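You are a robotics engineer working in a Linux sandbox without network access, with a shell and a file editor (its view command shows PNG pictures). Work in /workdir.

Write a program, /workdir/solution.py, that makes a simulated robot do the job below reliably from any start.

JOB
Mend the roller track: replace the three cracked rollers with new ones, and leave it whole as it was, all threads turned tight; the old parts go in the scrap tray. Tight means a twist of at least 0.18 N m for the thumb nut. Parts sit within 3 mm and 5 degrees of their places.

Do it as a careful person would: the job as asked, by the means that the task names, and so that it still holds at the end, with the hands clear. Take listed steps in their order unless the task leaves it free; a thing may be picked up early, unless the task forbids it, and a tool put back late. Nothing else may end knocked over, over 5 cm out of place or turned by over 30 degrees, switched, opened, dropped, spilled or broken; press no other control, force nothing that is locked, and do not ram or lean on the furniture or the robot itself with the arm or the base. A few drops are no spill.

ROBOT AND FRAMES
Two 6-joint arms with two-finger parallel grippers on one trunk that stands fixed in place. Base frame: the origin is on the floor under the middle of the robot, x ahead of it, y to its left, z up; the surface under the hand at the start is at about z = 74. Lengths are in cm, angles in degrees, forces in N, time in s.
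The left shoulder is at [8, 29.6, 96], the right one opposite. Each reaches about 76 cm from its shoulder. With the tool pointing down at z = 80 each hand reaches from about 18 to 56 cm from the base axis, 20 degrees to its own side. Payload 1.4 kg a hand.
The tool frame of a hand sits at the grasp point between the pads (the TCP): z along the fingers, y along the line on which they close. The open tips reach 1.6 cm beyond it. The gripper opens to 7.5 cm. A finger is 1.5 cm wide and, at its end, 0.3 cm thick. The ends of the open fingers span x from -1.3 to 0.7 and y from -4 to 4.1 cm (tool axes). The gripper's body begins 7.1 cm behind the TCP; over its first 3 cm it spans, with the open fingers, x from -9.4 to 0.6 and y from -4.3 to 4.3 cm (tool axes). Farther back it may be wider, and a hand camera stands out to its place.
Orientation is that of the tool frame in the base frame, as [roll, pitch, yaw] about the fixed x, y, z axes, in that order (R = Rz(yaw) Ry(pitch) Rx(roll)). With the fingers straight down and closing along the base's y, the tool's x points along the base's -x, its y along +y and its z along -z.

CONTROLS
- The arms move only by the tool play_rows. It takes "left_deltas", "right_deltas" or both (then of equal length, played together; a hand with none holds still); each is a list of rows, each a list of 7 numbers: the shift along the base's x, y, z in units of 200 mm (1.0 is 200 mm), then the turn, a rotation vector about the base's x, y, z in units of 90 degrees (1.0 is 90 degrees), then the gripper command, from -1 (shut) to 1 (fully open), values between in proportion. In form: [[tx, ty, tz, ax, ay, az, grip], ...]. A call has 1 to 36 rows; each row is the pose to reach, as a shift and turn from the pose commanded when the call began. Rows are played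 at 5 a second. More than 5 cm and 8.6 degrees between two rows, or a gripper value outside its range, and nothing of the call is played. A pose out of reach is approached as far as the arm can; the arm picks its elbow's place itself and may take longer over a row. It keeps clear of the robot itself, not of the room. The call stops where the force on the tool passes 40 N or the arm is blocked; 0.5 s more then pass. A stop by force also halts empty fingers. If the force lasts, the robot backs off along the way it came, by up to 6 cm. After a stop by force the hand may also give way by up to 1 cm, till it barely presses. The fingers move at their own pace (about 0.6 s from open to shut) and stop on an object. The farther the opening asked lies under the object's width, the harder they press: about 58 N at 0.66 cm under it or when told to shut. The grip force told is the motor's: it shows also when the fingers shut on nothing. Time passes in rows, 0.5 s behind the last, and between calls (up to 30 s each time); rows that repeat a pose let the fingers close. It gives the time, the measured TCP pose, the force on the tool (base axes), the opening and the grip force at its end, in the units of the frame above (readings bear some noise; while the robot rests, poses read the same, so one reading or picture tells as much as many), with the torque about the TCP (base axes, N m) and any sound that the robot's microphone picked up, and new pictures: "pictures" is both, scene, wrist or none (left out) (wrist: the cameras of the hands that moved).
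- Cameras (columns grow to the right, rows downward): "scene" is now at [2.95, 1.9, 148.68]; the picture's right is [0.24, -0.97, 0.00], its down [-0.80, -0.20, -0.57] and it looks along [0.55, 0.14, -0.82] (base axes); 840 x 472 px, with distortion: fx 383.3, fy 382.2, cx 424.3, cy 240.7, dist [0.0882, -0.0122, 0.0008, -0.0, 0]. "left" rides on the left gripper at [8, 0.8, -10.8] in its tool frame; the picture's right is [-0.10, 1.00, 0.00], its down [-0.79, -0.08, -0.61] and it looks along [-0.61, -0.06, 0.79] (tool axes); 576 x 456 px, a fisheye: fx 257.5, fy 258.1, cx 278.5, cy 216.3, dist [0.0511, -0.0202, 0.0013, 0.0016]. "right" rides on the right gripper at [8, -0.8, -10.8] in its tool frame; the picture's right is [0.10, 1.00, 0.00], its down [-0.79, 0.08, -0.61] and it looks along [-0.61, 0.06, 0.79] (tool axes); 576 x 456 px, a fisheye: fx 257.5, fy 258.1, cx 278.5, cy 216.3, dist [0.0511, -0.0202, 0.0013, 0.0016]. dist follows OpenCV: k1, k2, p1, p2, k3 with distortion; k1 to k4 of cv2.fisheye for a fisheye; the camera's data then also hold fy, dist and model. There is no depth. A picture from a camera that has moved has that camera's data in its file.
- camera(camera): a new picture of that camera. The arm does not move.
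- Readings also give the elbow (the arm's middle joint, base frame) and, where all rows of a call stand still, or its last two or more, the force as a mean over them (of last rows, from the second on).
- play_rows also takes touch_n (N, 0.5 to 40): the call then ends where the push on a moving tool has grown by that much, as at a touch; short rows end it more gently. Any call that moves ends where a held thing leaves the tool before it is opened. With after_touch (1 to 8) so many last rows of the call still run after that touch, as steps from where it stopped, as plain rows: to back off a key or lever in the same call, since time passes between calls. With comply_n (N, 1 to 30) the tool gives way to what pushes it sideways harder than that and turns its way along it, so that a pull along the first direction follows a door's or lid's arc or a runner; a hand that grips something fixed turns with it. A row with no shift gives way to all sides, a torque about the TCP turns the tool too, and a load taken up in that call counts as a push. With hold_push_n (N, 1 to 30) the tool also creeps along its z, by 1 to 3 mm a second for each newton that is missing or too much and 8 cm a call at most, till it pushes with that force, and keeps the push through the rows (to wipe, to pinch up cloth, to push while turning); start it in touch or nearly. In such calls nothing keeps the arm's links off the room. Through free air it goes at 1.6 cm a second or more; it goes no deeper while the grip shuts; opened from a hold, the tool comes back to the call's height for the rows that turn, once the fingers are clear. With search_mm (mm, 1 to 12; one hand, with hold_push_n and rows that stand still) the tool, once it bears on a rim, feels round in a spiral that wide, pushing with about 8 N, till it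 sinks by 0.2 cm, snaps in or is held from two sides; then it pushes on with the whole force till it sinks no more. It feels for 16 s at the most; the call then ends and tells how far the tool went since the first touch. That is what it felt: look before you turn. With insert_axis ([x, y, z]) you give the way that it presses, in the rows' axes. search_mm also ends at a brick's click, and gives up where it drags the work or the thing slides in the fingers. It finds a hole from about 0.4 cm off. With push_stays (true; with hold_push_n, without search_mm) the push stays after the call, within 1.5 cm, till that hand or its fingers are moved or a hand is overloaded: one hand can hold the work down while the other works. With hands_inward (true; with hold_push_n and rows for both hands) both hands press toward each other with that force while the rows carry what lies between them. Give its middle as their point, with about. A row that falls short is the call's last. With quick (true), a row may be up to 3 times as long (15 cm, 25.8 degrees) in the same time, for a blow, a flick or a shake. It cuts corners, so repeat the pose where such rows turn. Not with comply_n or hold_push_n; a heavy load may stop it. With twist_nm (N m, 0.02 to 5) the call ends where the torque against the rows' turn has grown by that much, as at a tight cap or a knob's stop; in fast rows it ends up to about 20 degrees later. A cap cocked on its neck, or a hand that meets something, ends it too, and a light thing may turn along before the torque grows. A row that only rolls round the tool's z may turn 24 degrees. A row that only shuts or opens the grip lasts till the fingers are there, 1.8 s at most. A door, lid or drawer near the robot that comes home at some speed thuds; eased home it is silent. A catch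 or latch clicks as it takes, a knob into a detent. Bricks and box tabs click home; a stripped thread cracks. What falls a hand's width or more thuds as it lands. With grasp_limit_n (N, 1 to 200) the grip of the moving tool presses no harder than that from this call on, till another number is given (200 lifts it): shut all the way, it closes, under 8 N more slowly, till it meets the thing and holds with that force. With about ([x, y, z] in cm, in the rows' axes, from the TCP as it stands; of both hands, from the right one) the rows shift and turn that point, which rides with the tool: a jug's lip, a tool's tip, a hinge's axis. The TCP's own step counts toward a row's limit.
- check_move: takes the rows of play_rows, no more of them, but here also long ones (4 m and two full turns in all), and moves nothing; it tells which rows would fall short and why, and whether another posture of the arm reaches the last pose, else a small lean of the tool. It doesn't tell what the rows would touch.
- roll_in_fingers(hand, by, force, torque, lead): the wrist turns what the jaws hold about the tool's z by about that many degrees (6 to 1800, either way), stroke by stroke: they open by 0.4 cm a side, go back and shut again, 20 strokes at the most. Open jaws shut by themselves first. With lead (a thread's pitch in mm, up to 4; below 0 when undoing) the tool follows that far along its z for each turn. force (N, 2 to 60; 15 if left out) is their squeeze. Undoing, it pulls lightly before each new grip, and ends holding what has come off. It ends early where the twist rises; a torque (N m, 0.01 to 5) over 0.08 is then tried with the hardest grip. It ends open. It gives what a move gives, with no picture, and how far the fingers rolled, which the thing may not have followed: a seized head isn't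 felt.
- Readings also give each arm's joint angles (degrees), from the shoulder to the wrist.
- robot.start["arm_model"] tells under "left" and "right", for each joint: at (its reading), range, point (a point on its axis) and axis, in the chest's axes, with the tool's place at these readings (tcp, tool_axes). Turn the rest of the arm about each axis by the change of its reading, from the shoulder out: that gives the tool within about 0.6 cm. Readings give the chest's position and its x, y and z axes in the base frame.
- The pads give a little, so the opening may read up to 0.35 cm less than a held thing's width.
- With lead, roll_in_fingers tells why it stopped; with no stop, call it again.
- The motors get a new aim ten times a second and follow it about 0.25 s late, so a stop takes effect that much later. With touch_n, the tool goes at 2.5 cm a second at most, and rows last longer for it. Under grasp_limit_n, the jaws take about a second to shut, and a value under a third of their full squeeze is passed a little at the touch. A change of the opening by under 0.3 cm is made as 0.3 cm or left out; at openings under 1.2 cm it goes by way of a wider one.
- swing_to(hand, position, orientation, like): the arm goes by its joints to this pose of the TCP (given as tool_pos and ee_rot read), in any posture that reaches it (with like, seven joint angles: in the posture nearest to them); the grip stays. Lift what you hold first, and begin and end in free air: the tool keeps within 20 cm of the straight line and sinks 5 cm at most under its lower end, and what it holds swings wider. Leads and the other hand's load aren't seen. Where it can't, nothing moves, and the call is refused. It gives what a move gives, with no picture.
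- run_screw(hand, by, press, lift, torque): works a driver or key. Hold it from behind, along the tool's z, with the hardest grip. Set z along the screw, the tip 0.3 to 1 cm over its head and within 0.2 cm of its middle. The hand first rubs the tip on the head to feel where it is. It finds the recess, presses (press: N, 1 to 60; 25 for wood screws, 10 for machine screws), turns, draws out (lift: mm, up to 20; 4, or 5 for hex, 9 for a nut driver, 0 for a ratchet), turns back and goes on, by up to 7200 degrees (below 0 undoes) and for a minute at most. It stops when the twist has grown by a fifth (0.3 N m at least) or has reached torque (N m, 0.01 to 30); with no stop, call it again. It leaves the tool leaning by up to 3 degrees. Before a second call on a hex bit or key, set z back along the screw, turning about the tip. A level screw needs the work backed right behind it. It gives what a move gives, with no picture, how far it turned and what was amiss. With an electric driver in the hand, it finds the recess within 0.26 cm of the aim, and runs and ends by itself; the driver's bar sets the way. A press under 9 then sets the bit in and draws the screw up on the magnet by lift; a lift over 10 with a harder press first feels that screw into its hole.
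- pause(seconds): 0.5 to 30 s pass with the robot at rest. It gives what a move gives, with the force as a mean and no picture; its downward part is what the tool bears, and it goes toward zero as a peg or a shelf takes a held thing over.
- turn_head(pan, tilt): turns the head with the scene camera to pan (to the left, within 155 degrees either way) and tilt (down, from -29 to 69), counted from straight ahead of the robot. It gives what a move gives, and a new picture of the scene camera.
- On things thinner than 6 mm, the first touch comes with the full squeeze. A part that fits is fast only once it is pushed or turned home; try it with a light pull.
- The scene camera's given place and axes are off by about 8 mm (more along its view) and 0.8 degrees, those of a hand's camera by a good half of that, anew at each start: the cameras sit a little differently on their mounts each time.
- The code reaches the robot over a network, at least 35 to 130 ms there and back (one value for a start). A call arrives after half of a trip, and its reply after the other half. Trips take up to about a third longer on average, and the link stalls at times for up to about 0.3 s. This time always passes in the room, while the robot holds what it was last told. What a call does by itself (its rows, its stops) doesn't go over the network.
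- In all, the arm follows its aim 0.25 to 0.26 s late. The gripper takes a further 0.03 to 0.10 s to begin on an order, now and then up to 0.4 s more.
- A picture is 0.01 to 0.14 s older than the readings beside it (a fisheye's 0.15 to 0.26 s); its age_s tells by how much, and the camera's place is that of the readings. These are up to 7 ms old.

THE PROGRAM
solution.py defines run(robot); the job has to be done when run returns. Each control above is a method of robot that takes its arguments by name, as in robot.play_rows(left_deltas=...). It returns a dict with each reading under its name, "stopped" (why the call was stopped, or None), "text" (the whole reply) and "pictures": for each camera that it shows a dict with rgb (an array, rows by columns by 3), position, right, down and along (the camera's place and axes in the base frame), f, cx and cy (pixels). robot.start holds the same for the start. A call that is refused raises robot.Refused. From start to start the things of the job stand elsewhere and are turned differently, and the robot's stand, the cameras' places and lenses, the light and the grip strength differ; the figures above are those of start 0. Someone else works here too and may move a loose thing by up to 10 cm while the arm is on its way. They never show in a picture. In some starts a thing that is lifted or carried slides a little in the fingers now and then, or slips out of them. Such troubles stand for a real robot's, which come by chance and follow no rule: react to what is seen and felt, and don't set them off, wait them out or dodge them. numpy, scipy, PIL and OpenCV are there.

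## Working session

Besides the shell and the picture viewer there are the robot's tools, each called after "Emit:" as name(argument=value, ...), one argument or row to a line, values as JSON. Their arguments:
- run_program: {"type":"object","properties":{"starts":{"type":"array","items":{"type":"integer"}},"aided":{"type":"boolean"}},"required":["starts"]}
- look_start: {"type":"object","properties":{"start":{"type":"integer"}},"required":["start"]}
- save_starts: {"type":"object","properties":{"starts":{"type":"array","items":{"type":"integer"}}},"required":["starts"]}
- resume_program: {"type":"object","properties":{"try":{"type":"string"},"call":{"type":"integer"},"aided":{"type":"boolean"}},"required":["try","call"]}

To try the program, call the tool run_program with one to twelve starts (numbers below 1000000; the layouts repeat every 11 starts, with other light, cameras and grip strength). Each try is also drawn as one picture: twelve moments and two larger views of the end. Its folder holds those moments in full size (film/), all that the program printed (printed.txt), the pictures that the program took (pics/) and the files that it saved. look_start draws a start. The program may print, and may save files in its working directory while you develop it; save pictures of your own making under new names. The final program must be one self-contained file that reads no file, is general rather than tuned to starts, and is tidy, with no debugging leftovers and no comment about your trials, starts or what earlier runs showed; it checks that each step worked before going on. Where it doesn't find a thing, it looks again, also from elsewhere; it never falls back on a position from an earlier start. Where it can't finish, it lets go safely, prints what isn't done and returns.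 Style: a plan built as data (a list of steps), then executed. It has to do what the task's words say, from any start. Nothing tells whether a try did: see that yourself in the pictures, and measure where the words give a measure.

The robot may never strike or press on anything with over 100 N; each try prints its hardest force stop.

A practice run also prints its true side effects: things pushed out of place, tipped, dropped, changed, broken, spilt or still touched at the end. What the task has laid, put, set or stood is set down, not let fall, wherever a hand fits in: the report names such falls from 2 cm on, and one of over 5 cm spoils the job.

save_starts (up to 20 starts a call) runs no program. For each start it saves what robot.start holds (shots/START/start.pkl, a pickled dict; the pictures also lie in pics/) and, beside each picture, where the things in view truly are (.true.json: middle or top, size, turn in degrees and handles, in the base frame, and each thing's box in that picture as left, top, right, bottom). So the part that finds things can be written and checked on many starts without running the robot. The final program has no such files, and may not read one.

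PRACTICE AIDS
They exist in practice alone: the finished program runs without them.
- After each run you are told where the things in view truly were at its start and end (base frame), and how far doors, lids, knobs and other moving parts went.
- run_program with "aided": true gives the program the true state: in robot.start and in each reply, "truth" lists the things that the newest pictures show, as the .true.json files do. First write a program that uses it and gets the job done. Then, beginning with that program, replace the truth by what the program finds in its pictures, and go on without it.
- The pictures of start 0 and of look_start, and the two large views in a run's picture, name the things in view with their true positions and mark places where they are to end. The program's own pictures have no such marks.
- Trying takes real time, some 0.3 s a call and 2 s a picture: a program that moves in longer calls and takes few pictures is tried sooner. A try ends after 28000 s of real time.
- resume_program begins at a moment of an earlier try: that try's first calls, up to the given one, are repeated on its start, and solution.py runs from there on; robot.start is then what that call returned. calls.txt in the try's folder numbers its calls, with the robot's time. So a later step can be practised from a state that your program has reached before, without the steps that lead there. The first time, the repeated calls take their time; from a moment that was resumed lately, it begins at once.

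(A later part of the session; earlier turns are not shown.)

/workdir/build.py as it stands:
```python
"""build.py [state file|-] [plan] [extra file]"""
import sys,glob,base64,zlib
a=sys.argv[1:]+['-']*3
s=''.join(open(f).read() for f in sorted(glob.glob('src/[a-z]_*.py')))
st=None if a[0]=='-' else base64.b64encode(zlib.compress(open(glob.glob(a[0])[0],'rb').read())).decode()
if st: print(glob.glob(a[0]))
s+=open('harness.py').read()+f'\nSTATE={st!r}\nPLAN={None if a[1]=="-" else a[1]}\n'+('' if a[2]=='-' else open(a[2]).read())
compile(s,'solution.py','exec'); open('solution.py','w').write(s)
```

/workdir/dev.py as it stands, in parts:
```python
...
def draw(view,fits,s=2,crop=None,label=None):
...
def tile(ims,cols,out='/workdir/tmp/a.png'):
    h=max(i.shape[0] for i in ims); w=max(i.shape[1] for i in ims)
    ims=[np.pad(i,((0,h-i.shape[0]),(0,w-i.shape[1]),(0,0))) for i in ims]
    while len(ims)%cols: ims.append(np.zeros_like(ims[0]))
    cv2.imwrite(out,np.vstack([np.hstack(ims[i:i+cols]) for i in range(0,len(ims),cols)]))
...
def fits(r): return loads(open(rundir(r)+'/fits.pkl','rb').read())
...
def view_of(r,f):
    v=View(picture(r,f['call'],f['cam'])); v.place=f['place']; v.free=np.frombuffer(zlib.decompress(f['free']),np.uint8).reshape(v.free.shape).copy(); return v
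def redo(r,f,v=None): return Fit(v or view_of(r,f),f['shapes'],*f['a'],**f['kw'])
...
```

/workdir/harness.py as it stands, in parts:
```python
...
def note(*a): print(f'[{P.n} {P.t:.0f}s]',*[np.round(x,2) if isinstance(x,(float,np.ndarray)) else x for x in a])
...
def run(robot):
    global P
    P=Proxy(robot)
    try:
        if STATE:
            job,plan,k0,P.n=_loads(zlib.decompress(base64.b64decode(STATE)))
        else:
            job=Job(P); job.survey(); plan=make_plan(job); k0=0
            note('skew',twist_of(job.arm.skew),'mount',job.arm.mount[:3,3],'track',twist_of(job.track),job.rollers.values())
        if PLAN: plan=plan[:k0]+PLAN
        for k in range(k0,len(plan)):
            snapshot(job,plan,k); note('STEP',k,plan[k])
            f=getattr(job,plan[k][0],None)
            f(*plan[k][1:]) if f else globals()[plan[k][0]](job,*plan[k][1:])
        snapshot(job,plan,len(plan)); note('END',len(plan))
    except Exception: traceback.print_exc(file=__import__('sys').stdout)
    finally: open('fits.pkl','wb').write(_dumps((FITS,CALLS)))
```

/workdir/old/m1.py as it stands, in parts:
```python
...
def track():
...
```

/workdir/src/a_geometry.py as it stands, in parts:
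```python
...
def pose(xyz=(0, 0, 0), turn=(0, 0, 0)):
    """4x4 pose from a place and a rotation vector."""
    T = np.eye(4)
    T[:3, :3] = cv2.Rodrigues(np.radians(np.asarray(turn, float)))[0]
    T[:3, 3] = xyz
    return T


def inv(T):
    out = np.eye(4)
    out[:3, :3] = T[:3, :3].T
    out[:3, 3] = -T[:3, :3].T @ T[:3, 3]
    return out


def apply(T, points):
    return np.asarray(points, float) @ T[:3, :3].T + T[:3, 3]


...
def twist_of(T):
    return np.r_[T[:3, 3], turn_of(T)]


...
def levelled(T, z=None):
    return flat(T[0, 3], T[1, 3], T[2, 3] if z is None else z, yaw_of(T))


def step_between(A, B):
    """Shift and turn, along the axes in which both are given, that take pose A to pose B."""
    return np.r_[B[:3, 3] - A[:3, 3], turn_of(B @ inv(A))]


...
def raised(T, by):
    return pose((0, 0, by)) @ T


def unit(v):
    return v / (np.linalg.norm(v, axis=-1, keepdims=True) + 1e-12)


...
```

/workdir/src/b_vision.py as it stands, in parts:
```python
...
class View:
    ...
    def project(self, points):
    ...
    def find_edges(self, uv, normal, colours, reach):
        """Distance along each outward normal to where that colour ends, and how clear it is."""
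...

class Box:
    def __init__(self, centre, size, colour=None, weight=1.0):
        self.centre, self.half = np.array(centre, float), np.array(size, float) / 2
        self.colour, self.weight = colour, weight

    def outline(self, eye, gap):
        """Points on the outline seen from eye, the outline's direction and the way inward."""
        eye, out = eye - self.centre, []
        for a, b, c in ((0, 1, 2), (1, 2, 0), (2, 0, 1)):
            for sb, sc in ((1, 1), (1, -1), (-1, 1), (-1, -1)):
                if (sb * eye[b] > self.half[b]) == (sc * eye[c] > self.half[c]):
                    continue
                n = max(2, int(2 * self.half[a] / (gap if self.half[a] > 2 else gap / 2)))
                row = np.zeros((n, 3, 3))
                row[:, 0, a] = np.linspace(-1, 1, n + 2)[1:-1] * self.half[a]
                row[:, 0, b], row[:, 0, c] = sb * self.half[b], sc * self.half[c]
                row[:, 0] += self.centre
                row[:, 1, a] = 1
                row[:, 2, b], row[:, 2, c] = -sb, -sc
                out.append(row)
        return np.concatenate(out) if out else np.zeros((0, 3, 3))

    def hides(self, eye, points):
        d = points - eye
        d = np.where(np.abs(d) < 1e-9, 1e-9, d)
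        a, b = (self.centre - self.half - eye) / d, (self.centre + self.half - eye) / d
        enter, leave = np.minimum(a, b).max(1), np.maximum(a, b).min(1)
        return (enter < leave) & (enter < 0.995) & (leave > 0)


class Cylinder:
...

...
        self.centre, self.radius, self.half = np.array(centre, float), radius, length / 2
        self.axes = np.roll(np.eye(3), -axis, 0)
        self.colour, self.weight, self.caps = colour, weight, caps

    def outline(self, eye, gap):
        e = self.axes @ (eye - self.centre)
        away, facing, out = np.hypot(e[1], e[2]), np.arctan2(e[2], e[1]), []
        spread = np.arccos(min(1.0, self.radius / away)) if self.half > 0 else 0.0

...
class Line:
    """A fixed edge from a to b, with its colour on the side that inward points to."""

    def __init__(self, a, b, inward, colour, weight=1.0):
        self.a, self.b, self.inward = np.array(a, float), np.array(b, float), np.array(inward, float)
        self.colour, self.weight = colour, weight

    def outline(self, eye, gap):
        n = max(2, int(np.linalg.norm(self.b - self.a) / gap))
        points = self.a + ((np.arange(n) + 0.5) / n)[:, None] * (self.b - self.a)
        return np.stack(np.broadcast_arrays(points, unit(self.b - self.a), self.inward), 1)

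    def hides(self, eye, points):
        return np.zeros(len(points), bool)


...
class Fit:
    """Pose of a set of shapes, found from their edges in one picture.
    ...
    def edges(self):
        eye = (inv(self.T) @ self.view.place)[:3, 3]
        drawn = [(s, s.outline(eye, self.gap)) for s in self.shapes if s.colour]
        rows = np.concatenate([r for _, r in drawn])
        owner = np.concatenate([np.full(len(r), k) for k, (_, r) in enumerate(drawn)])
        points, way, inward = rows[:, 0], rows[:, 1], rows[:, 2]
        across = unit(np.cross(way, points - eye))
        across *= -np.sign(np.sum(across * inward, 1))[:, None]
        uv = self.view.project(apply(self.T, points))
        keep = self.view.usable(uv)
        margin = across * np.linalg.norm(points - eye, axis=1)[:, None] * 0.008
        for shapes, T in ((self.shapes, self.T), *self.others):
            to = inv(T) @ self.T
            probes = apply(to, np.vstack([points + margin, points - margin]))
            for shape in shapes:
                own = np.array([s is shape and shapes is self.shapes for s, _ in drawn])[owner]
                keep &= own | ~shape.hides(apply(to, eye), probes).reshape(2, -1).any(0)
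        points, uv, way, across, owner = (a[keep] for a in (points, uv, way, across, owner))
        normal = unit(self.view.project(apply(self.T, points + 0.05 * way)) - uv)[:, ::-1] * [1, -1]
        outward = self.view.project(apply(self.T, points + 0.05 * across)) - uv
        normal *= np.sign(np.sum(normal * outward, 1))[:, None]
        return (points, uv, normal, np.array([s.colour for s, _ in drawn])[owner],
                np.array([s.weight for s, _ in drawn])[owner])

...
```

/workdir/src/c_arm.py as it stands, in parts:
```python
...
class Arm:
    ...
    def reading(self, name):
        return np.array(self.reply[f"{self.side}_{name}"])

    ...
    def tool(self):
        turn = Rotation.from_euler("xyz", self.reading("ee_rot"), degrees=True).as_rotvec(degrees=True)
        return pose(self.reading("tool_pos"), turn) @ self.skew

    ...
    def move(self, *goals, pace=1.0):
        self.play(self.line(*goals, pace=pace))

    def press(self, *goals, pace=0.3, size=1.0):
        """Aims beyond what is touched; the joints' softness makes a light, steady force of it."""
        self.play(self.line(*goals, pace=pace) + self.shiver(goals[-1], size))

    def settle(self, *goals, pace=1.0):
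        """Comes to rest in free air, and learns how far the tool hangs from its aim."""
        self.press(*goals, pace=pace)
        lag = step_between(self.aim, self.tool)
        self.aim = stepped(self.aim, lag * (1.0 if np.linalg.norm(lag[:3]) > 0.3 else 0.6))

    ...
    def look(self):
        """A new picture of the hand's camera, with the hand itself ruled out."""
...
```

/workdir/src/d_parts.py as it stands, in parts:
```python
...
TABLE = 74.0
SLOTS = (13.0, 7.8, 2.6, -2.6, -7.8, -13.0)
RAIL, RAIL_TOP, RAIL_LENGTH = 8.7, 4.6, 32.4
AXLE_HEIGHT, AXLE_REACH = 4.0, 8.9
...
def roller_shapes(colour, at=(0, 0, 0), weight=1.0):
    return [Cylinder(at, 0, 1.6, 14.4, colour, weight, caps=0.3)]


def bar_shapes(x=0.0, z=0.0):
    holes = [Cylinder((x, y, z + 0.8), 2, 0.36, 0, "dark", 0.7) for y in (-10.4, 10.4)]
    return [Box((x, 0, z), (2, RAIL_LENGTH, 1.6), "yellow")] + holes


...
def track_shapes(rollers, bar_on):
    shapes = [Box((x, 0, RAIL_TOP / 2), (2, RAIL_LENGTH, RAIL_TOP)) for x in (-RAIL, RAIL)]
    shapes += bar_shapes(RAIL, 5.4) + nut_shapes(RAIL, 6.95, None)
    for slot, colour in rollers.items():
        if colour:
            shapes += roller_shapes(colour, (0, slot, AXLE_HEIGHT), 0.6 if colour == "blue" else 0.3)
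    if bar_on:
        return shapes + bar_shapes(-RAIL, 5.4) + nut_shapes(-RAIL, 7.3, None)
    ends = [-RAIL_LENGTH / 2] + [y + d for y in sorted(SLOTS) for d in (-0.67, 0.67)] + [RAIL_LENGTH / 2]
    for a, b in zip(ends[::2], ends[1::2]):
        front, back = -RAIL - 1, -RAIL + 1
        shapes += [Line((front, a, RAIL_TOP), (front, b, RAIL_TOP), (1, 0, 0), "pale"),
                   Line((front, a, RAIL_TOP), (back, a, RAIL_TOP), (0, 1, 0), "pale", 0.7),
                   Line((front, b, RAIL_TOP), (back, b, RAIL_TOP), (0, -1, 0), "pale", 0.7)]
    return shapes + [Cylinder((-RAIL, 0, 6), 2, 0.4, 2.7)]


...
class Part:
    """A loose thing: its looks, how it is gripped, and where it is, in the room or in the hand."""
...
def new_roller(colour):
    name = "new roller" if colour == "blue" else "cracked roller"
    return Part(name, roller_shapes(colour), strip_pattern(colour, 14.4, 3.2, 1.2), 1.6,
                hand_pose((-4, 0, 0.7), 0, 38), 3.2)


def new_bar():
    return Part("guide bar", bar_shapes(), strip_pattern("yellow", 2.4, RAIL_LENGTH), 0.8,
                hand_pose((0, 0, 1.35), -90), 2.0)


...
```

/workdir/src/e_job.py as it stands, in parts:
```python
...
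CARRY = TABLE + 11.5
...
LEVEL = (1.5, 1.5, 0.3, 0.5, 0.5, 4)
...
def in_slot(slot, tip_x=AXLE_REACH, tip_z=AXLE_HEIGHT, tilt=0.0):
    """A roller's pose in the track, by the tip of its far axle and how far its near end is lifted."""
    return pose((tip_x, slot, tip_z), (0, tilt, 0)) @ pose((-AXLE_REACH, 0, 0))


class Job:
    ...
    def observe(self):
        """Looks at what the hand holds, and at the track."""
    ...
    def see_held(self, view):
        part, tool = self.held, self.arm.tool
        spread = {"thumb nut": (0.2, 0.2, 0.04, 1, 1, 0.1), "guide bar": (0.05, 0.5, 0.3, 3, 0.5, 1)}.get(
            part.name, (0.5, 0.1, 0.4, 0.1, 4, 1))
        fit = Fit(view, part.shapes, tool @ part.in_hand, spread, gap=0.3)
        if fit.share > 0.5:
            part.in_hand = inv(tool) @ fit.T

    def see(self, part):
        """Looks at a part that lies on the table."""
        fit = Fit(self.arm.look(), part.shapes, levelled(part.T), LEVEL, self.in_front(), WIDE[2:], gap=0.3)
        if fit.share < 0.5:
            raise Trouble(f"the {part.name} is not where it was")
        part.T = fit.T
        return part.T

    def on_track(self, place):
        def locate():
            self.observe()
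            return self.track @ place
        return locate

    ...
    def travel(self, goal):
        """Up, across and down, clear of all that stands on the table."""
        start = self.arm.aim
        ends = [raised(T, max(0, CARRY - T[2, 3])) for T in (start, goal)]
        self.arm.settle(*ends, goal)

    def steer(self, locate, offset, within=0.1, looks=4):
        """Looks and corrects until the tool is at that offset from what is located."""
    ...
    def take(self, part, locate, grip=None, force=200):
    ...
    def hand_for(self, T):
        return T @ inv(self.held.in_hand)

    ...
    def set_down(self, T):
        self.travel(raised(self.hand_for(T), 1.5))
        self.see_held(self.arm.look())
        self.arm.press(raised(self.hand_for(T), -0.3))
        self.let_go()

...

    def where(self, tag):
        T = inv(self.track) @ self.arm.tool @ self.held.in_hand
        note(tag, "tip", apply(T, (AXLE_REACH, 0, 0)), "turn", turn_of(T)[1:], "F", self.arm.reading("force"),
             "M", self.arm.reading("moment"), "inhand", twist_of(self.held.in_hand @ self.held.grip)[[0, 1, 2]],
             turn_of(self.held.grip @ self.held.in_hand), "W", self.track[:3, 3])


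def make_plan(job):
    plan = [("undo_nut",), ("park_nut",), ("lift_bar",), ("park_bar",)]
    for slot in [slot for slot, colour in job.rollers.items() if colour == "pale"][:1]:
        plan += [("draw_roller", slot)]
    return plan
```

View /workdir/tmp/a.png

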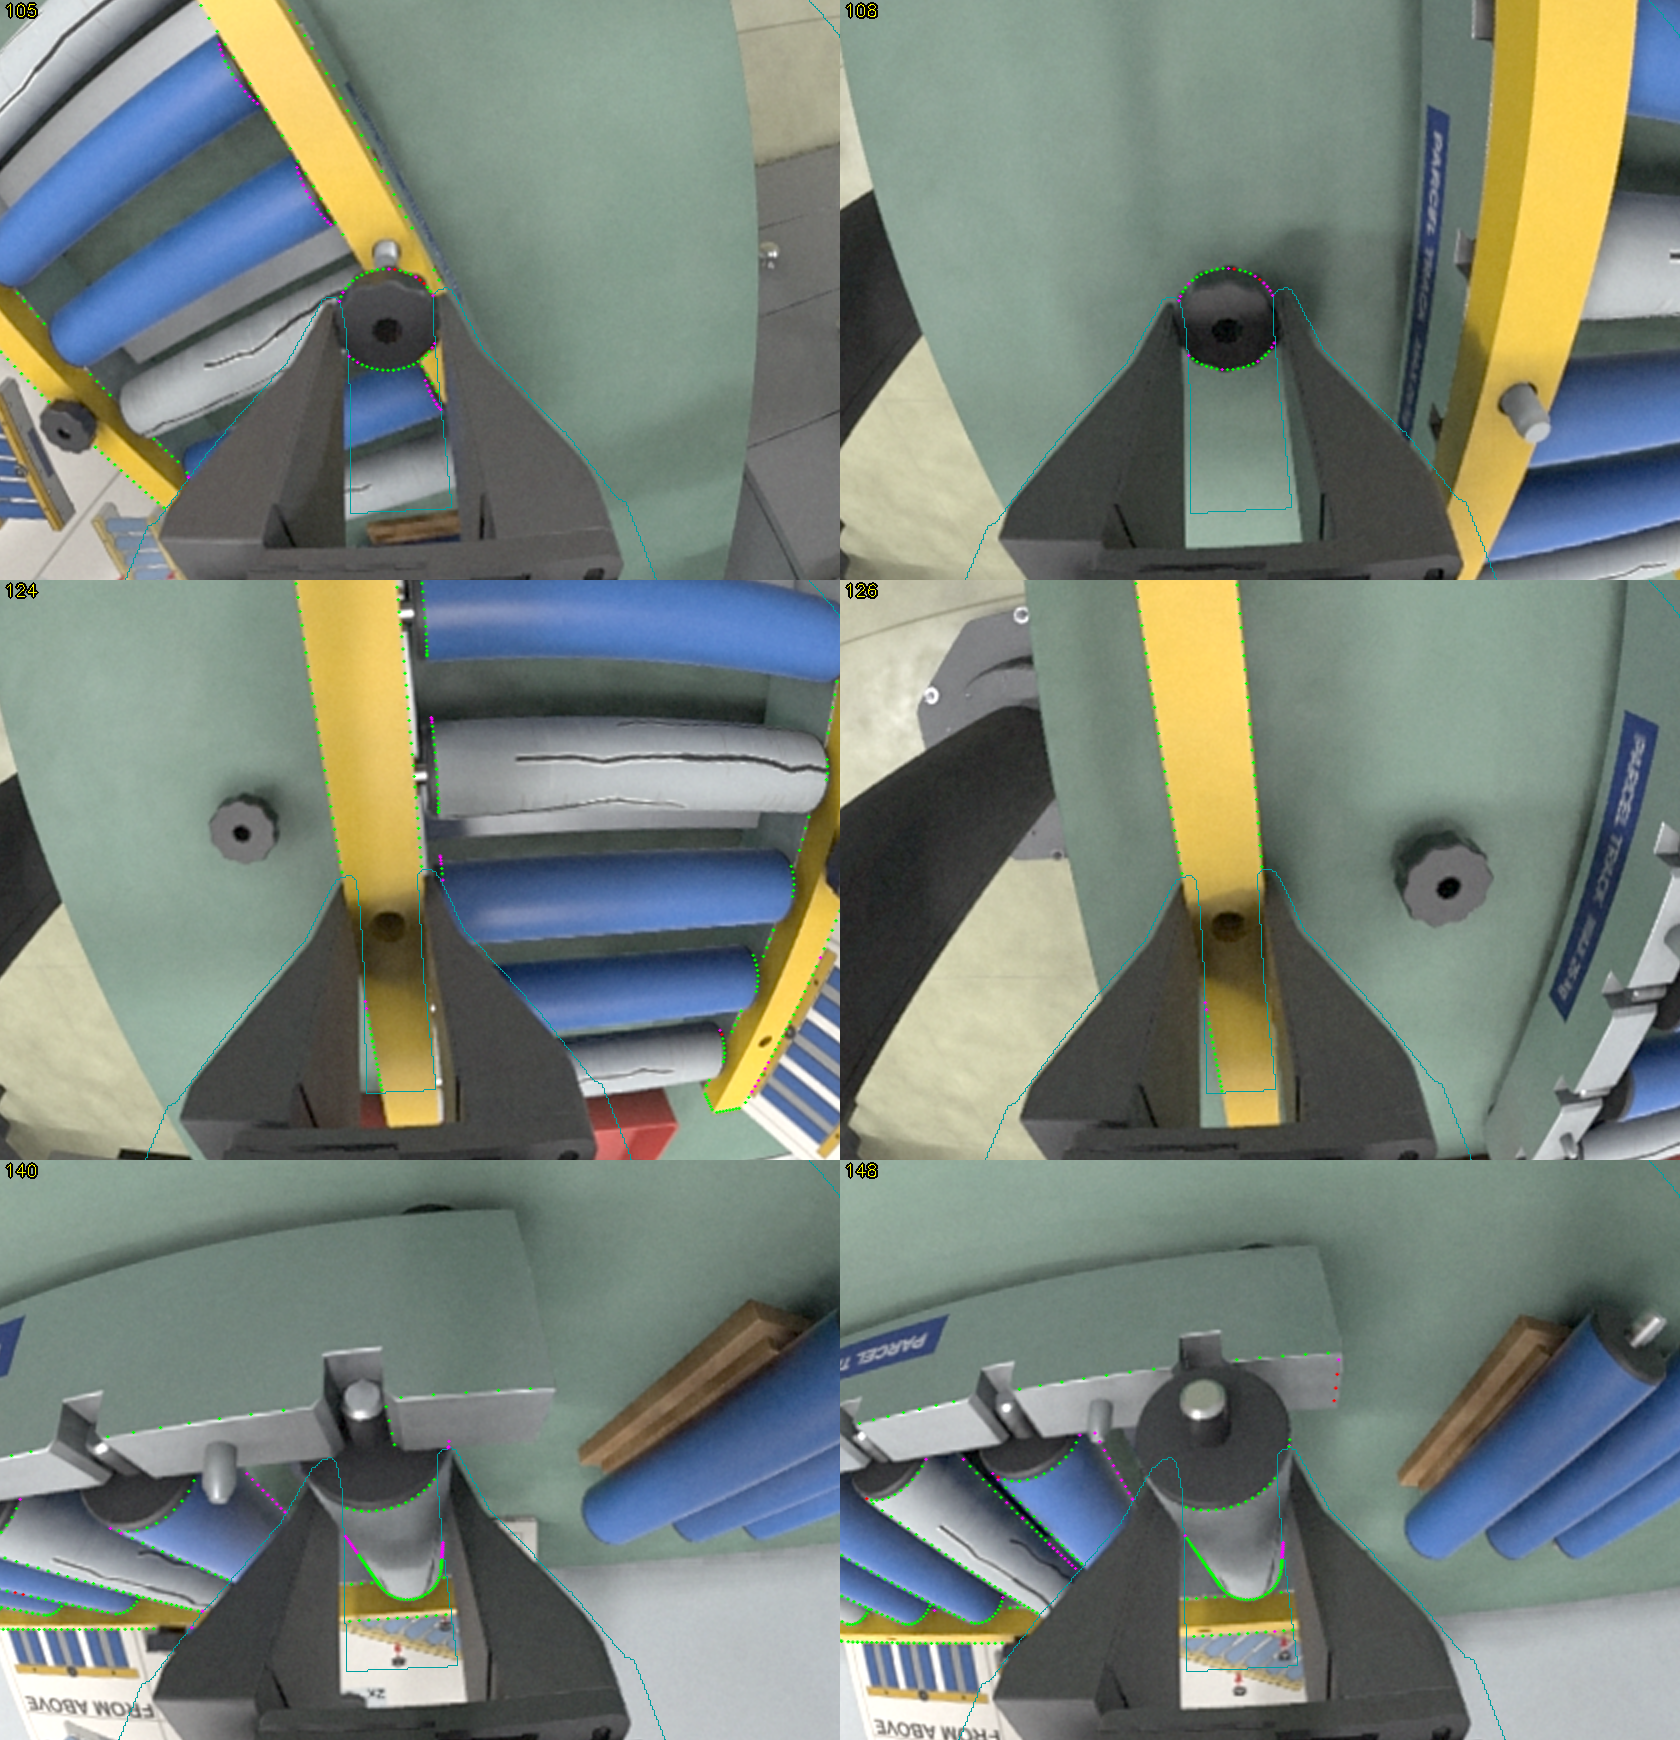

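```bash
cd /workdir && python3 - <<'E'
s=open('src/b_vision.py').read()
s=s.replace('''        normal = unit(self.view.project(apply(self.T, points + 0.05 * way)) - uv)[:, ::-1] * [1, -1]
''','''        tangent = self.view.project(apply(self.T, points + 0.05 * way)) - uv
        normal = unit(tangent)[:, ::-1] * [1, -1]
        crowded = np.clip(np.linalg.norm(tangent, axis=1) * self.gap / 0.05 / 4, 0.1, 1.5)
''')
s=s.replace("np.array([s.weight for s, _ in drawn])[owner])","np.array([s.weight for s, _ in drawn])[owner] * crowded)")
open('src/b_vision.py','w').write(s)
s=open('src/d_parts.py').read()
s=s.replace('''    shapes = [Box((x, 0, RAIL_TOP / 2), (2, RAIL_LENGTH, RAIL_TOP)) for x in (-RAIL, RAIL)]''','''    shapes = [Box((x, 0, 2.2), (2, RAIL_LENGTH, 4.4)) for x in (-RAIL, RAIL)]''')
s=s.replace('''    return Part(name, roller_shapes(colour), strip''','''    axle = [Cylinder((x, 0, 0), 0, 0.37, 0, "pale") for x in (-AXLE_REACH, AXLE_REACH)]
    return Part(name, roller_shapes(colour) + axle, strip''')
s=s.replace('''    return Part("guide bar", bar_shapes(), strip''','''    hole = [Cylinder((0, 0, 0.8), 2, 0.47, 0, "dark", 2.0)]
    return Part("guide bar", bar_shapes() + hole, strip''')
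open('src/d_parts.py','w').write(s)
s=open('src/e_job.py').read()
s=s.replace('''    def where(self, tag):''','''    def scrap_roller(self):
        arm = self.arm
        arm.move(self.hand_for(self.track @ pose((-1.5, 0, 7)) @ levelled(inv(self.track) @ arm.tool @ self.roller.in_hand, 4)))
        side = (-4.0, -0.5, 3.0)[self.scrapped]
        spot = lambda: levelled(self.tray.T, TABLE + 2.0) @ pose((-0.8, side, 0), (-12, 0, 0))
        self.travel(raised(self.hand_for(spot()), 6))
        self.see_held(arm.look())
        self.see(self.tray)
        note("tray", twist_of(self.tray.T))
        self.set_down(spot())
        self.scrapped += 1

    def fetch_roller(self):
        self.roller = new_roller("blue")
        self.roller.T = self.spares.pop()
        self.take(self.roller, lambda: self.see(self.roller))
        self.arm.move(raised(self.arm.aim, 3), pace=0.5)

    def where(self, tag):''')
s=s.replace('''        plan += [("draw_roller", slot)]''','''        plan += [("draw_roller", slot), ("scrap_roller",), ("fetch_roller",), ("pecks", slot)]''')
s=s.replace('''        self.travel(raised(self.hand_for(T), 1.5))
''','''        self.travel(raised(self.hand_for(T), 1.5))
''')
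s=s.replace('''        start = self.arm.aim
        ends = [raised(T, max(0, CARRY - T[2, 3])) for T in (start, goal)]
''','''        start = self.arm.aim
        far = np.linalg.norm((goal - start)[:2, 3]) > 2 or np.linalg.norm(step_between(start, goal)[3:]) > 15
        ends = [raised(T, max(0, CARRY - T[2, 3])) for T in (start, goal) if far]
''')
open('src/e_job.py','w').write(s)
E
cat > x1.py <<'E'
def tip(job): return apply(inv(job.track)@job.arm.tool@job.held.in_hand,(AXLE_REACH,0,0))
def pecks(job,slot):
    arm=job.arm
    job.travel(job.hand_for(job.track@in_slot(slot,6.6,7.5,8.3))); job.observe(); job.where('hover')
    for dy,dz in [(0,0),(0,-.2),(0,.2),(0,-.4),(0,.4),(.15,0),(-.15,0),(.3,0),(-.3,0),(.15,-.2),(-.15,-.2),(.15,.2),(-.15,.2)]:
        tilt=8.3+max(0,-dz)*3
        job.steer(job.on_track(in_slot(slot+dy,7.25,4.2+dz,tilt)),lambda:inv(job.held.in_hand),.06)
        job.observe(); a=tip(job)
        arm.press(job.hand_for(job.track@in_slot(slot+dy,8.45,4.05+dz,tilt)),pace=.15)
        job.observe(); note((dy,dz),'from',a,'to',tip(job),'F',arm.reading('force'),'inhand',twist_of(job.held.grip@job.held.in_hand))
        arm.settle(job.hand_for(job.track@in_slot(slot+dy,7.1,4.2+dz,tilt)),pace=.3)
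E
python3 build.py - - x1.py
```

```text
(no output)
```

Emit:
run_program(
  starts=[5],
)

```text
start 5: the program ran to its end; ended at 343 s after 145 calls; force stops 0; side effects: rt worn0 is still touched; picture: runs/012_start5/film.png
truly, at the start (base frame, cm): track frame middle [54.6, 13.3, 77.6], turned -86.0 degrees; blue roller middle [53.8, 48.0, 76.4], turned -100.0 degrees; blue roller middle [54.0, 21.1, 78.0], turned -86.0 degrees; blue roller middle [52.9, 42.9, 76.4], turned -100.0 degrees; blue roller middle [54.8, 10.7, 78.0], turned -86.0 degrees; blue roller middle [55.2, 5.5, 78.0], turned -86.0 degrees; blue roller middle [52.1, 37.8, 76.4], turned -100.0 degrees; guide bar middle [45.9, 12.7, 79.4], turned -86.0 degrees; guide bar middle [63.3, 13.9, 79.4], turned -86.0 degrees; thumb nut middle [45.9, 12.7, 80.9], turned -86.0 degrees; thumb nut middle [63.3, 13.9, 80.9], turned -86.0 degrees; cracked roller middle [53.6, 26.3, 78.0], turned -86.0 degrees; cracked roller middle [54.4, 15.9, 78.0], turned -86.0 degrees; cracked roller middle [55.5, 0.4, 78.0], turned -86.0 degrees; scrap top [52.8, -13.3, 74.4], turned -90.0 degrees; scrap tray middle [52.8, -13.3, 76.0], turned -90.0 degrees
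truly, at the end (base frame, cm): track frame middle [54.6, 13.3, 77.6], turned -86.0 degrees; blue roller middle [53.8, 48.0, 76.4], turned -100.0 degrees; blue roller middle [54.0, 21.0, 78.0], turned -86.0 degrees; blue roller middle [52.9, 42.9, 76.4], turned -100.0 degrees; blue roller middle [54.8, 10.6, 78.0], turned -86.0 degrees; blue roller middle [55.2, 5.5, 78.0], turned -86.0 degrees; blue roller middle [52.1, 37.8, 76.4], turned -100.0 degrees; guide bar middle [33.1, 11.8, 74.8], turned -86.0 degrees; guide bar middle [63.3, 13.9, 79.4], turned -86.0 degrees; thumb nut middle [39.2, 12.2, 74.7], turned -112.0 degrees; thumb nut middle [63.3, 13.9, 80.9], turned -86.0 degrees; cracked roller middle [52.6, -16.6, 84.1], turned -90.0 degrees; cracked roller middle [54.4, 15.8, 78.0], turned -86.0 degrees; cracked roller middle [55.5, 0.3, 78.0], turned -86.0 degrees; scrap top [52.8, -13.3, 74.4], turned -90.0 degrees; scrap tray middle [52.8, -13.3, 76.0], turned -90.0 degrees
[15 40s] skew [-0.13 -0.07 -0.25  0.44 -0.25 -0.79] mount [  7.65   1.03 -10.89] track [54.57 13.24 74.13  0.06  0.42  3.95] dict_values(['pale', 'blue', 'pale', 'blue', 'blue', 'pale'])
[15 40s] STEP 0 ('undo_nut',)
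[84 232s] pull 0.7 0.03 [-0.9  0.4 -6.3]
[90 248s] pull 0.75 0.07 [ 0.4 -0.7 -5.8]
[96 262s] pull 0.8 0.72 [-0.5  1.1 -0.3]
[98 263s] STEP 1 ('park_nut',)
[104 279s] STEP 2 ('lift_bar',)
[119 298s] STEP 3 ('park_bar',)
[124 309s] STEP 4 ('draw_roller', 13.0)
[135 325s] gripped tip [ 9.35 12.89  3.93] turn [-0.25 -0.03] F [ 1.2 -0.4  0.4] M [-0.01  0.08 -0.01] inhand [-0.13 -0.    0.22] [ 0.17 -0.12  0.13] W [54.49 13.24 73.93]
[137 328s] (8.85, 4.03, 4) tip [ 9.06 13.04  4.09] turn [3.25 0.02] F [ 2.6  0.  -1.2] M [0.   0.   0.01] inhand [-0.07 -0.01  0.15] [ 0.17 -0.06  0.11] W [54.47 13.17 73.98]
[139 331s] (8.8, 4.05, 8.2) tip [ 8.71 12.93  3.93] turn [ 8.29 -0.04] F [-0.7 -0.2  0.3] M [ 0.   -0.01 -0.01] inhand [-0.02 -0.02  0.09] [ 0.17 -0.02  0.12] W [54.5  13.27 73.98]
[141 334s] (8.1, 4.15, 8.2) tip [ 7.84 13.13  3.72] turn [ 8.96 -0.06] F [ 0.  -0.6 -0.8] M [-0.03  0.01  0.04] inhand [-0.03 -0.02  0.1 ] [ 0.17 -0.02  0.08] W [54.49 13.2  74.02]
[143 337s] (6.8, 4.3, 8.5) tip [ 6.46 13.06  3.76] turn [ 9.3  -0.26] F [ 0.2  0.5 -1. ] M [ 0.   -0.01  0.02] inhand [-0.07 -0.02  0.16] [ 0.17 -0.08  0.04] W [54.52 13.27 73.99]
[143 337s] STEP 5 ('scrap_roller',)
[145 343s]   !! None ['left hand out of reach, approached as far as the arm can: row 20 (row 20: the arm is stretched; short by 1.1 cm and 0.0 degrees)']
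Traceback (most recent call last):
  File "solution.py", line 923, in run
    f(*plan[k][1:]) if f else globals()[plan[k][0]](job,*plan[k][1:])
    ~^^^^^^^^^^^^^^
  File "solution.py", line 845, in scrap_roller
    self.travel(raised(self.hand_for(spot()), 6))
    ~~~~~~~~~~~^^^^^^^^^^^^^^^^^^^^^^^^^^^^^^^^^^
  File "solution.py", line 703, in travel
    self.arm.settle(*ends, goal)
    ~~~~~~~~~~~~~~~^^^^^^^^^^^^^
  File "solution.py", line 479, in settle
    self.press(*goals, pace=pace)
    ~~~~~~~~~~^^^^^^^^^^^^^^^^^^^
  File "solution.py", line 475, in press
    self.play(self.line(*goals, pace=pace) + self.shiver(goals[-1], size))
    ~~~~~~~~~^^^^^^^^^^^^^^^^^^^^^^^^^^^^^^^^^^^^^^^^^^^^^^^^^^^^^^^^^^^^^
  File "solution.py", line 453, in play
    raise Trouble(f"the arm stopped ({self.reply['stopped'] or 'out of reach'})")
<run_path>.Trouble: the arm stopped (out of reach)
```

```bash
cd /workdir && python3 - <<'E'
from dev import *
F,C=fits('012'); ims=[]
for c in (132,135,139,143):
    fs=[f for f in F if f['call']==c]
    if not fs: continue
    v=view_of('012',fs[0]); out=[redo('012',f,v) for f in fs]
    for o,f in zip(out,fs): print(c,o.share,o.count,twist_of(inv(f['a'][0])@o.T),np.sqrt(np.diag(o.covariance)))
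    ims.append(draw(v,out,4,(160,100,210,170),str(c)))
print([f['call'] for f in F][-14:])
tile(ims,2)
E
```

```text
132 0.820124660941837 310 [-0.02 -0.05 -0.07  0.22  0.16  0.18] [0.05 0.04 0.02 0.09 0.1  0.16]
135 0.7524257654231439 72 [ 0.44 -0.09 -0.11 -0.   -0.25  0.  ] [0.12 0.03 0.04 0.1  0.22 0.24]
135 0.8401497817328912 234 [-0.    0.01 -0.07  0.23  0.27  0.03] [0.04 0.04 0.02 0.1  0.1  0.19]
139 0.8054697356229288 81 [-0.08 -0.    0.02  0.    0.04  0.01] [0.09 0.03 0.03 0.1  0.21 0.21]
139 0.8718775495315848 312 [ 0.04  0.09 -0.02  0.22  0.33  0.01] [0.03 0.03 0.02 0.11 0.11 0.12]
143 0.7668149978671489 79 [ 0.07 -0.01 -0.01  0.   -0.06 -0.05] [0.1  0.03 0.03 0.1  0.21 0.21]
143 0.895757466502813 320 [ 0.04  0.07 -0.01  0.24  0.26  0.2 ] [0.04 0.04 0.02 0.11 0.12 0.15]
[129, 130, 132, 134, 135, 135, 137, 137, 139, 139, 141, 141, 143, 143]
```

View /workdir/tmp/a.png

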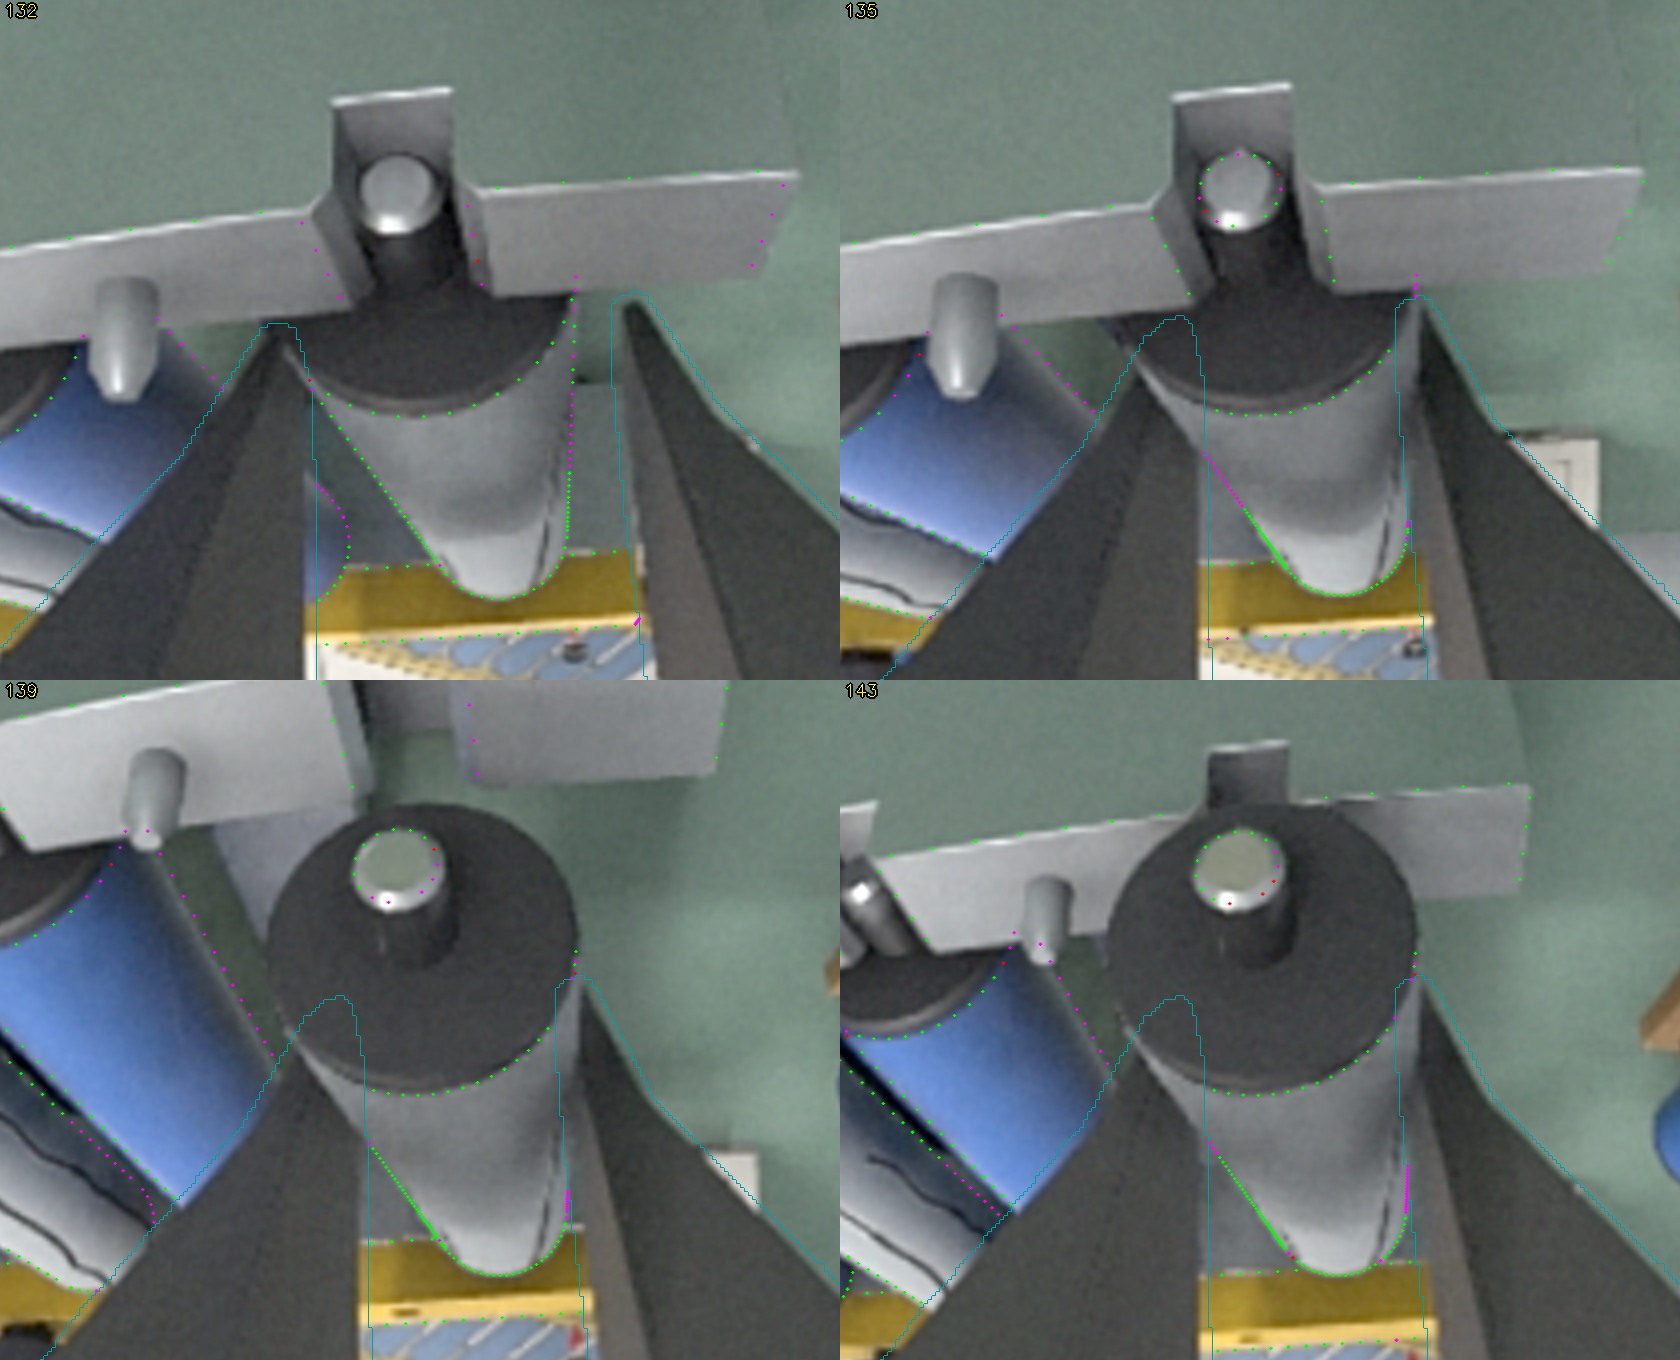

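```bash
cd /workdir && python3 - <<'E'
from dev import *
for run,c0,cs in (('012',135,(139,141,143)),('011',140,(144,146,148))):
  F,C=fits(run)
  f=[f for f in F if f['call']==c0]; v0=view_of(run,f[0])
  rol=dict(zip(SLOTS,[None,'blue','pale','blue','blue','pale']))
  tr=Fit(v0,track_shapes(rol,False),f[1]['T'],LEVEL,[(roller_shapes(None),f[1]['T']@in_slot(13))])
  incam=inv(v0.place)@tr.T@in_slot(13)
  for c in cs:
    v=view_of(run,[f for f in F if f['call']==c][0]); T=v.place@incam
    for name,x,r,col,sel,sg in (('axle',-8.85,.4,'pale',lambda a:a==a,1),('cap',-7.5,1.58,'dark',lambda a:np.sin(a)<-.1,1),('near',-7.2,1.6,'dark',lambda a:np.sin(a)>.4,1),('far',7.2,1.6,'pale',lambda a:np.sin(a)>.3,1)):
        a=np.linspace(0,2*np.pi,80); a=a[sel(a)]
        P=lambda p:v.project(apply(T,np.c_[0*a+p[0],p[1]*np.cos(a)+p[2],p[1]*np.sin(a)]))
        p=np.array([x,r,0.])
        for it in range(3):
            uv=P(p); n=unit(P(p+[0,.02,0])-uv); o,cl=v.find_edges(uv,n,np.array([col]*len(a)),3); t=uv+o[:,None]*n
            p=least_squares(lambda p:cl*np.sum((P(p)-t)*n,1),p,loss='cauchy',f_scale=.4).x
        print(name,np.round(p,3),end=' | ')
    print()
E
```

```text
axle [-8.73  0.4  -0.07] | cap [-7.35  1.57 -0.08] | near [-7.06  1.54 -0.07] | far [ 6.62  1.64 -0.12] | 
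axle [-8.72  0.4  -0.08] | cap [-7.37  1.56 -0.07] | near [-7.17  1.57 -0.08] | far [ 6.85  1.61 -0.14] | 
axle [-8.71  0.39 -0.07] | cap [-7.38  1.56 -0.07] | near [-7.08  1.55 -0.08] | far [ 7.82  1.51 -0.1 ] | 
axle [-8.71  0.4   0.06] | cap [-7.34  1.57  0.04] | near [-7.28  1.6   0.04] | far [ 6.84  1.62 -0.1 ] | 
axle [-8.71  0.4   0.06] | cap [-7.34  1.57  0.05] | near [-7.31  1.61  0.04] | far [ 6.87  1.62 -0.1 ] | 
axle [-8.69  0.39  0.06] | cap [-7.35  1.57  0.05] | near [-7.34  1.62  0.04] | far [ 6.95  1.61 -0.11] | 
```

```bash
cd /workdir && python3 - <<'E'
s=open('src/b_vision.py').read()
s=s.replace('''class Box:
    def''','''class Box:
    solid = True

    def''')
s=s.replace('''    """It may end in caps of another colour; a length of nought makes a disc."""

    def __init__(self, centre, axis, radius, length, colour=None, weight=1.0, caps=0.0):
''','''    """It may end in caps of another colour. One that is not solid is a mark on another shape."""

    def __init__(self, centre, axis, radius, length, colour=None, weight=1.0, caps=0.0, solid=True):
''')
s=s.replace("self.colour, self.weight, self.caps = colour, weight, caps","self.colour, self.weight, self.caps, self.solid = colour, weight, caps, solid")
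s=s.replace('''inward points to."""

''','''inward points to."""

    solid = False

''')
s=s.replace('''
    def hides(self, eye, points):
        return np.zeros(len(points), bool)
''','')
s=s.replace('''            for shape in shapes:
                own = np.array([s is shape and shapes is self.shapes for s, _ in drawn])[owner]
''','''            for shape in (s for s in shapes if s.solid):
                own = np.array([shapes is self.shapes and (s is shape or not s.solid) for s, _ in drawn])[owner]
''')
open('src/b_vision.py','w').write(s)
s=open('src/d_parts.py').read()
s=s.replace('Box((x, 0, 2.2), (2, RAIL_LENGTH, 4.4))','Box((x, 0, RAIL_TOP / 2), (2, RAIL_LENGTH, RAIL_TOP))')
s=s.replace('''    axle = [Cylinder((x, 0, 0), 0, 0.37, 0, "pale") for x in (-AXLE_REACH, AXLE_REACH)]
    return Part(name, roller_shapes(colour) + axle, strip''','''    near_end = [Cylinder((-8.85, 0, 0), 0, 0.4, 0, "pale", 0.5, solid=False),
                Cylinder((-7.35, 0, 0), 0, 1.575, 0.3, "dark", solid=False)]
    return Part(name, roller_shapes(colour) + near_end, strip''')
s=s.replace('0, "dark", 2.0)]','0, "dark", 2.0, solid=False)]').replace('0, "dark", 0.7) for','0, "dark", 0.7, solid=False) for')
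open('src/d_parts.py','w').write(s)
s=open('src/e_job.py').read()
s=s.replace('''        self.travel(raised(self.hand_for(spot()), 6))
''','''        self.travel(raised(self.hand_for(spot() @ pose(turn=(-8, 0, 0))), 6))
''')
open('src/e_job.py','w').write(s)
s=open('harness.py').read()
s=s.replace('''        else:
            job=Job(P)''','''            for name,make in (('nut',new_nut),('bar',new_bar),('tray',new_tray),('roller',lambda:new_roller('blue' if 'new' in job.roller.name else 'pale'))):
                p=getattr(job,name)
                if p: q=make(); q.T,q.in_hand=p.T,p.in_hand; p.__dict__=q.__dict__
        else:
            job=Job(P)''')
open('harness.py','w').write(s)
E
python3 build.py 'runs/012*/state_5_*' - x1.py
```

```text
['runs/012_start5/state_5_143.pkl']
```

Emit:
resume_program(
  try="012_start5",
  call=143,
)

```text
start 5: the program ran to its end; ended at 592 s after 170 calls; force stops 0; side effects: rt roller0 is still touched; picture: runs/013_start5/film.png
truly, at the start (base frame, cm): track frame middle [54.6, 13.3, 77.6], turned -86.0 degrees; blue roller middle [53.8, 48.0, 76.4], turned -100.0 degrees; blue roller middle [54.0, 21.1, 78.0], turned -86.0 degrees; blue roller middle [52.9, 42.9, 76.4], turned -100.0 degrees; blue roller middle [54.8, 10.7, 78.0], turned -86.0 degrees; blue roller middle [55.2, 5.5, 78.0], turned -86.0 degrees; blue roller middle [52.1, 37.8, 76.4], turned -100.0 degrees; guide bar middle [45.9, 12.7, 79.4], turned -86.0 degrees; guide bar middle [63.3, 13.9, 79.4], turned -86.0 degrees; thumb nut middle [45.9, 12.7, 80.9], turned -86.0 degrees; thumb nut middle [63.3, 13.9, 80.9], turned -86.0 degrees; cracked roller middle [53.6, 26.3, 78.0], turned -86.0 degrees; cracked roller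 middle [54.4, 15.9, 78.0], turned -86.0 degrees; cracked roller middle [55.5, 0.4, 78.0], turned -86.0 degrees; scrap top [52.8, -13.3, 74.4], turned -90.0 degrees; scrap tray middle [52.8, -13.3, 76.0], turned -90.0 degrees
truly, at the end (base frame, cm): track frame middle [54.6, 13.3, 77.6], turned -86.0 degrees; blue roller middle [51.8, 26.0, 79.7], turned -84.0 degrees; blue roller middle [54.0, 21.0, 78.0], turned -86.0 degrees; blue roller middle [52.9, 42.9, 76.4], turned -100.0 degrees; blue roller middle [54.8, 10.6, 78.0], turned -86.0 degrees; blue roller middle [55.2, 5.5, 78.0], turned -86.0 degrees; blue roller middle [52.1, 37.8, 76.4], turned -100.0 degrees; guide bar middle [33.1, 11.8, 74.8], turned -86.0 degrees; guide bar middle [63.3, 13.9, 79.4], turned -86.0 degrees; thumb nut middle [39.2, 12.2, 74.7], turned -112.0 degrees; thumb nut middle [63.3, 13.9, 80.9], turned -86.0 degrees; cracked roller middle [52.5, -18.3, 76.0], turned -90.0 degrees; cracked roller middle [54.4, 15.8, 78.0], turned -86.0 degrees; cracked roller middle [55.5, 0.3, 78.0], turned -86.0 degrees; scrap top [52.8, -13.5, 74.4], turned -89.0 degrees; roller rest middle [52.9, 42.8, 74.6], turned -100.0 degrees
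[143 337s] STEP 5 ('scrap_roller',)
[147 345s] tray [ 53.22 -13.51  76.55   0.27  -0.3   -0.56]
[152 354s] STEP 6 ('fetch_roller',)
[166 377s] STEP 7 ('pecks', 13.0)
[168 382s] hover tip [ 6.04 13.25  7.01] turn [9.63 0.09] F [-0.4 -0.2 -1.4] M [ 0.    0.05 -0.01] inhand [-0.   -0.01  0.01] [ 0.11  0.27 -0.05] W [54.6 13.1 73.9]
[178 395s] (0, 0) from [ 7.29 12.98  4.25] to [ 8.41 13.03  3.98] F [-0.3 -0.6 -0.6] inhand [-0.01 -0.    0.01  0.11  0.04  0.04]
[190 412s] (0, -0.2) from [ 7.39 13.    4.07] to [ 8.43 13.02  3.97] F [-0.1 -0.3 -0.5] inhand [-0.02 -0.    0.01  0.11  0.06  0.04]
[201 428s] (0, 0.2) from [ 7.26 12.96  4.42] to [ 8.23 13.    4.15] F [ 0.9  0.3 -0.1] inhand [-0.01 -0.    0.01  0.11  0.06  0.04]
[208 437s] (0, -0.4) from [ 7.25 13.03  3.8 ] to [ 8.69 13.03  3.95] F [ 0.5 -0.6 -0.5] inhand [-0.02  0.    0.01  0.11  0.1   0.07]
[219 452s] (0, 0.4) from [ 7.31 13.06  4.6 ] to [ 8.06 13.11  4.18] F [ 0.3  0.7 -2.5] inhand [-0.01 -0.    0.01  0.11  0.1   0.06]
[231 470s] (0.15, 0) from [ 7.26 13.41  4.37] to [ 7.86 13.13  3.57] F [ 0.1  0.3 -1. ] inhand [-0.02  0.    0.01  0.11  0.1   0.1 ]
[243 488s] (-0.15, 0) from [ 7.39 12.68  4.21] to [ 7.83 12.69  3.57] F [-2.  -0.9 -0.6] inhand [-0.02  0.    0.    0.11  0.15  0.08]
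[255 505s] (0.3, 0) from [ 7.24 13.2   4.14] to [ 8.42 13.06  4.09] F [-1.  -0.9 -1.4] inhand [-0.02 -0.    0.    0.11  0.16  0.05]
[267 523s] (-0.3, 0) from [ 7.14 12.65  4.16] to [ 7.84 12.72  3.55] F [-0.6  1.2 -0.6] inhand [-0.04  0.   -0.28  0.11  4.06  0.03]
[276 536s] (0.15, -0.2) from [ 7.3  13.23  4.06] to [ 8.47 12.96  3.95] F [ 0.  -0.3 -0.2] inhand [-0.01  0.01 -0.29  0.11  4.05  0.07]
[288 553s] (-0.15, -0.2) from [ 7.17 12.88  4.01] to [ 7.83 12.79  3.32] F [-1.2 -0.4  0.1] inhand [-0.03  0.   -0.29  0.11  4.06  0.04]
[300 571s] (0.15, 0.2) from [ 7.17 13.19  4.45] to [ 8.33 13.12  4.15] F [ 1.6  0.3 -1. ] inhand [-0.02  0.   -0.28  0.11  4.04  0.05]
[312 589s] (-0.15, 0.2) from [ 7.18 12.87  4.23] to [ 7.91 12.89  3.79] F [-1.4  0.1 -0.3] inhand [-0.03  0.   -0.28  0.11  4.09  0.04]
[313 592s] END 8
```

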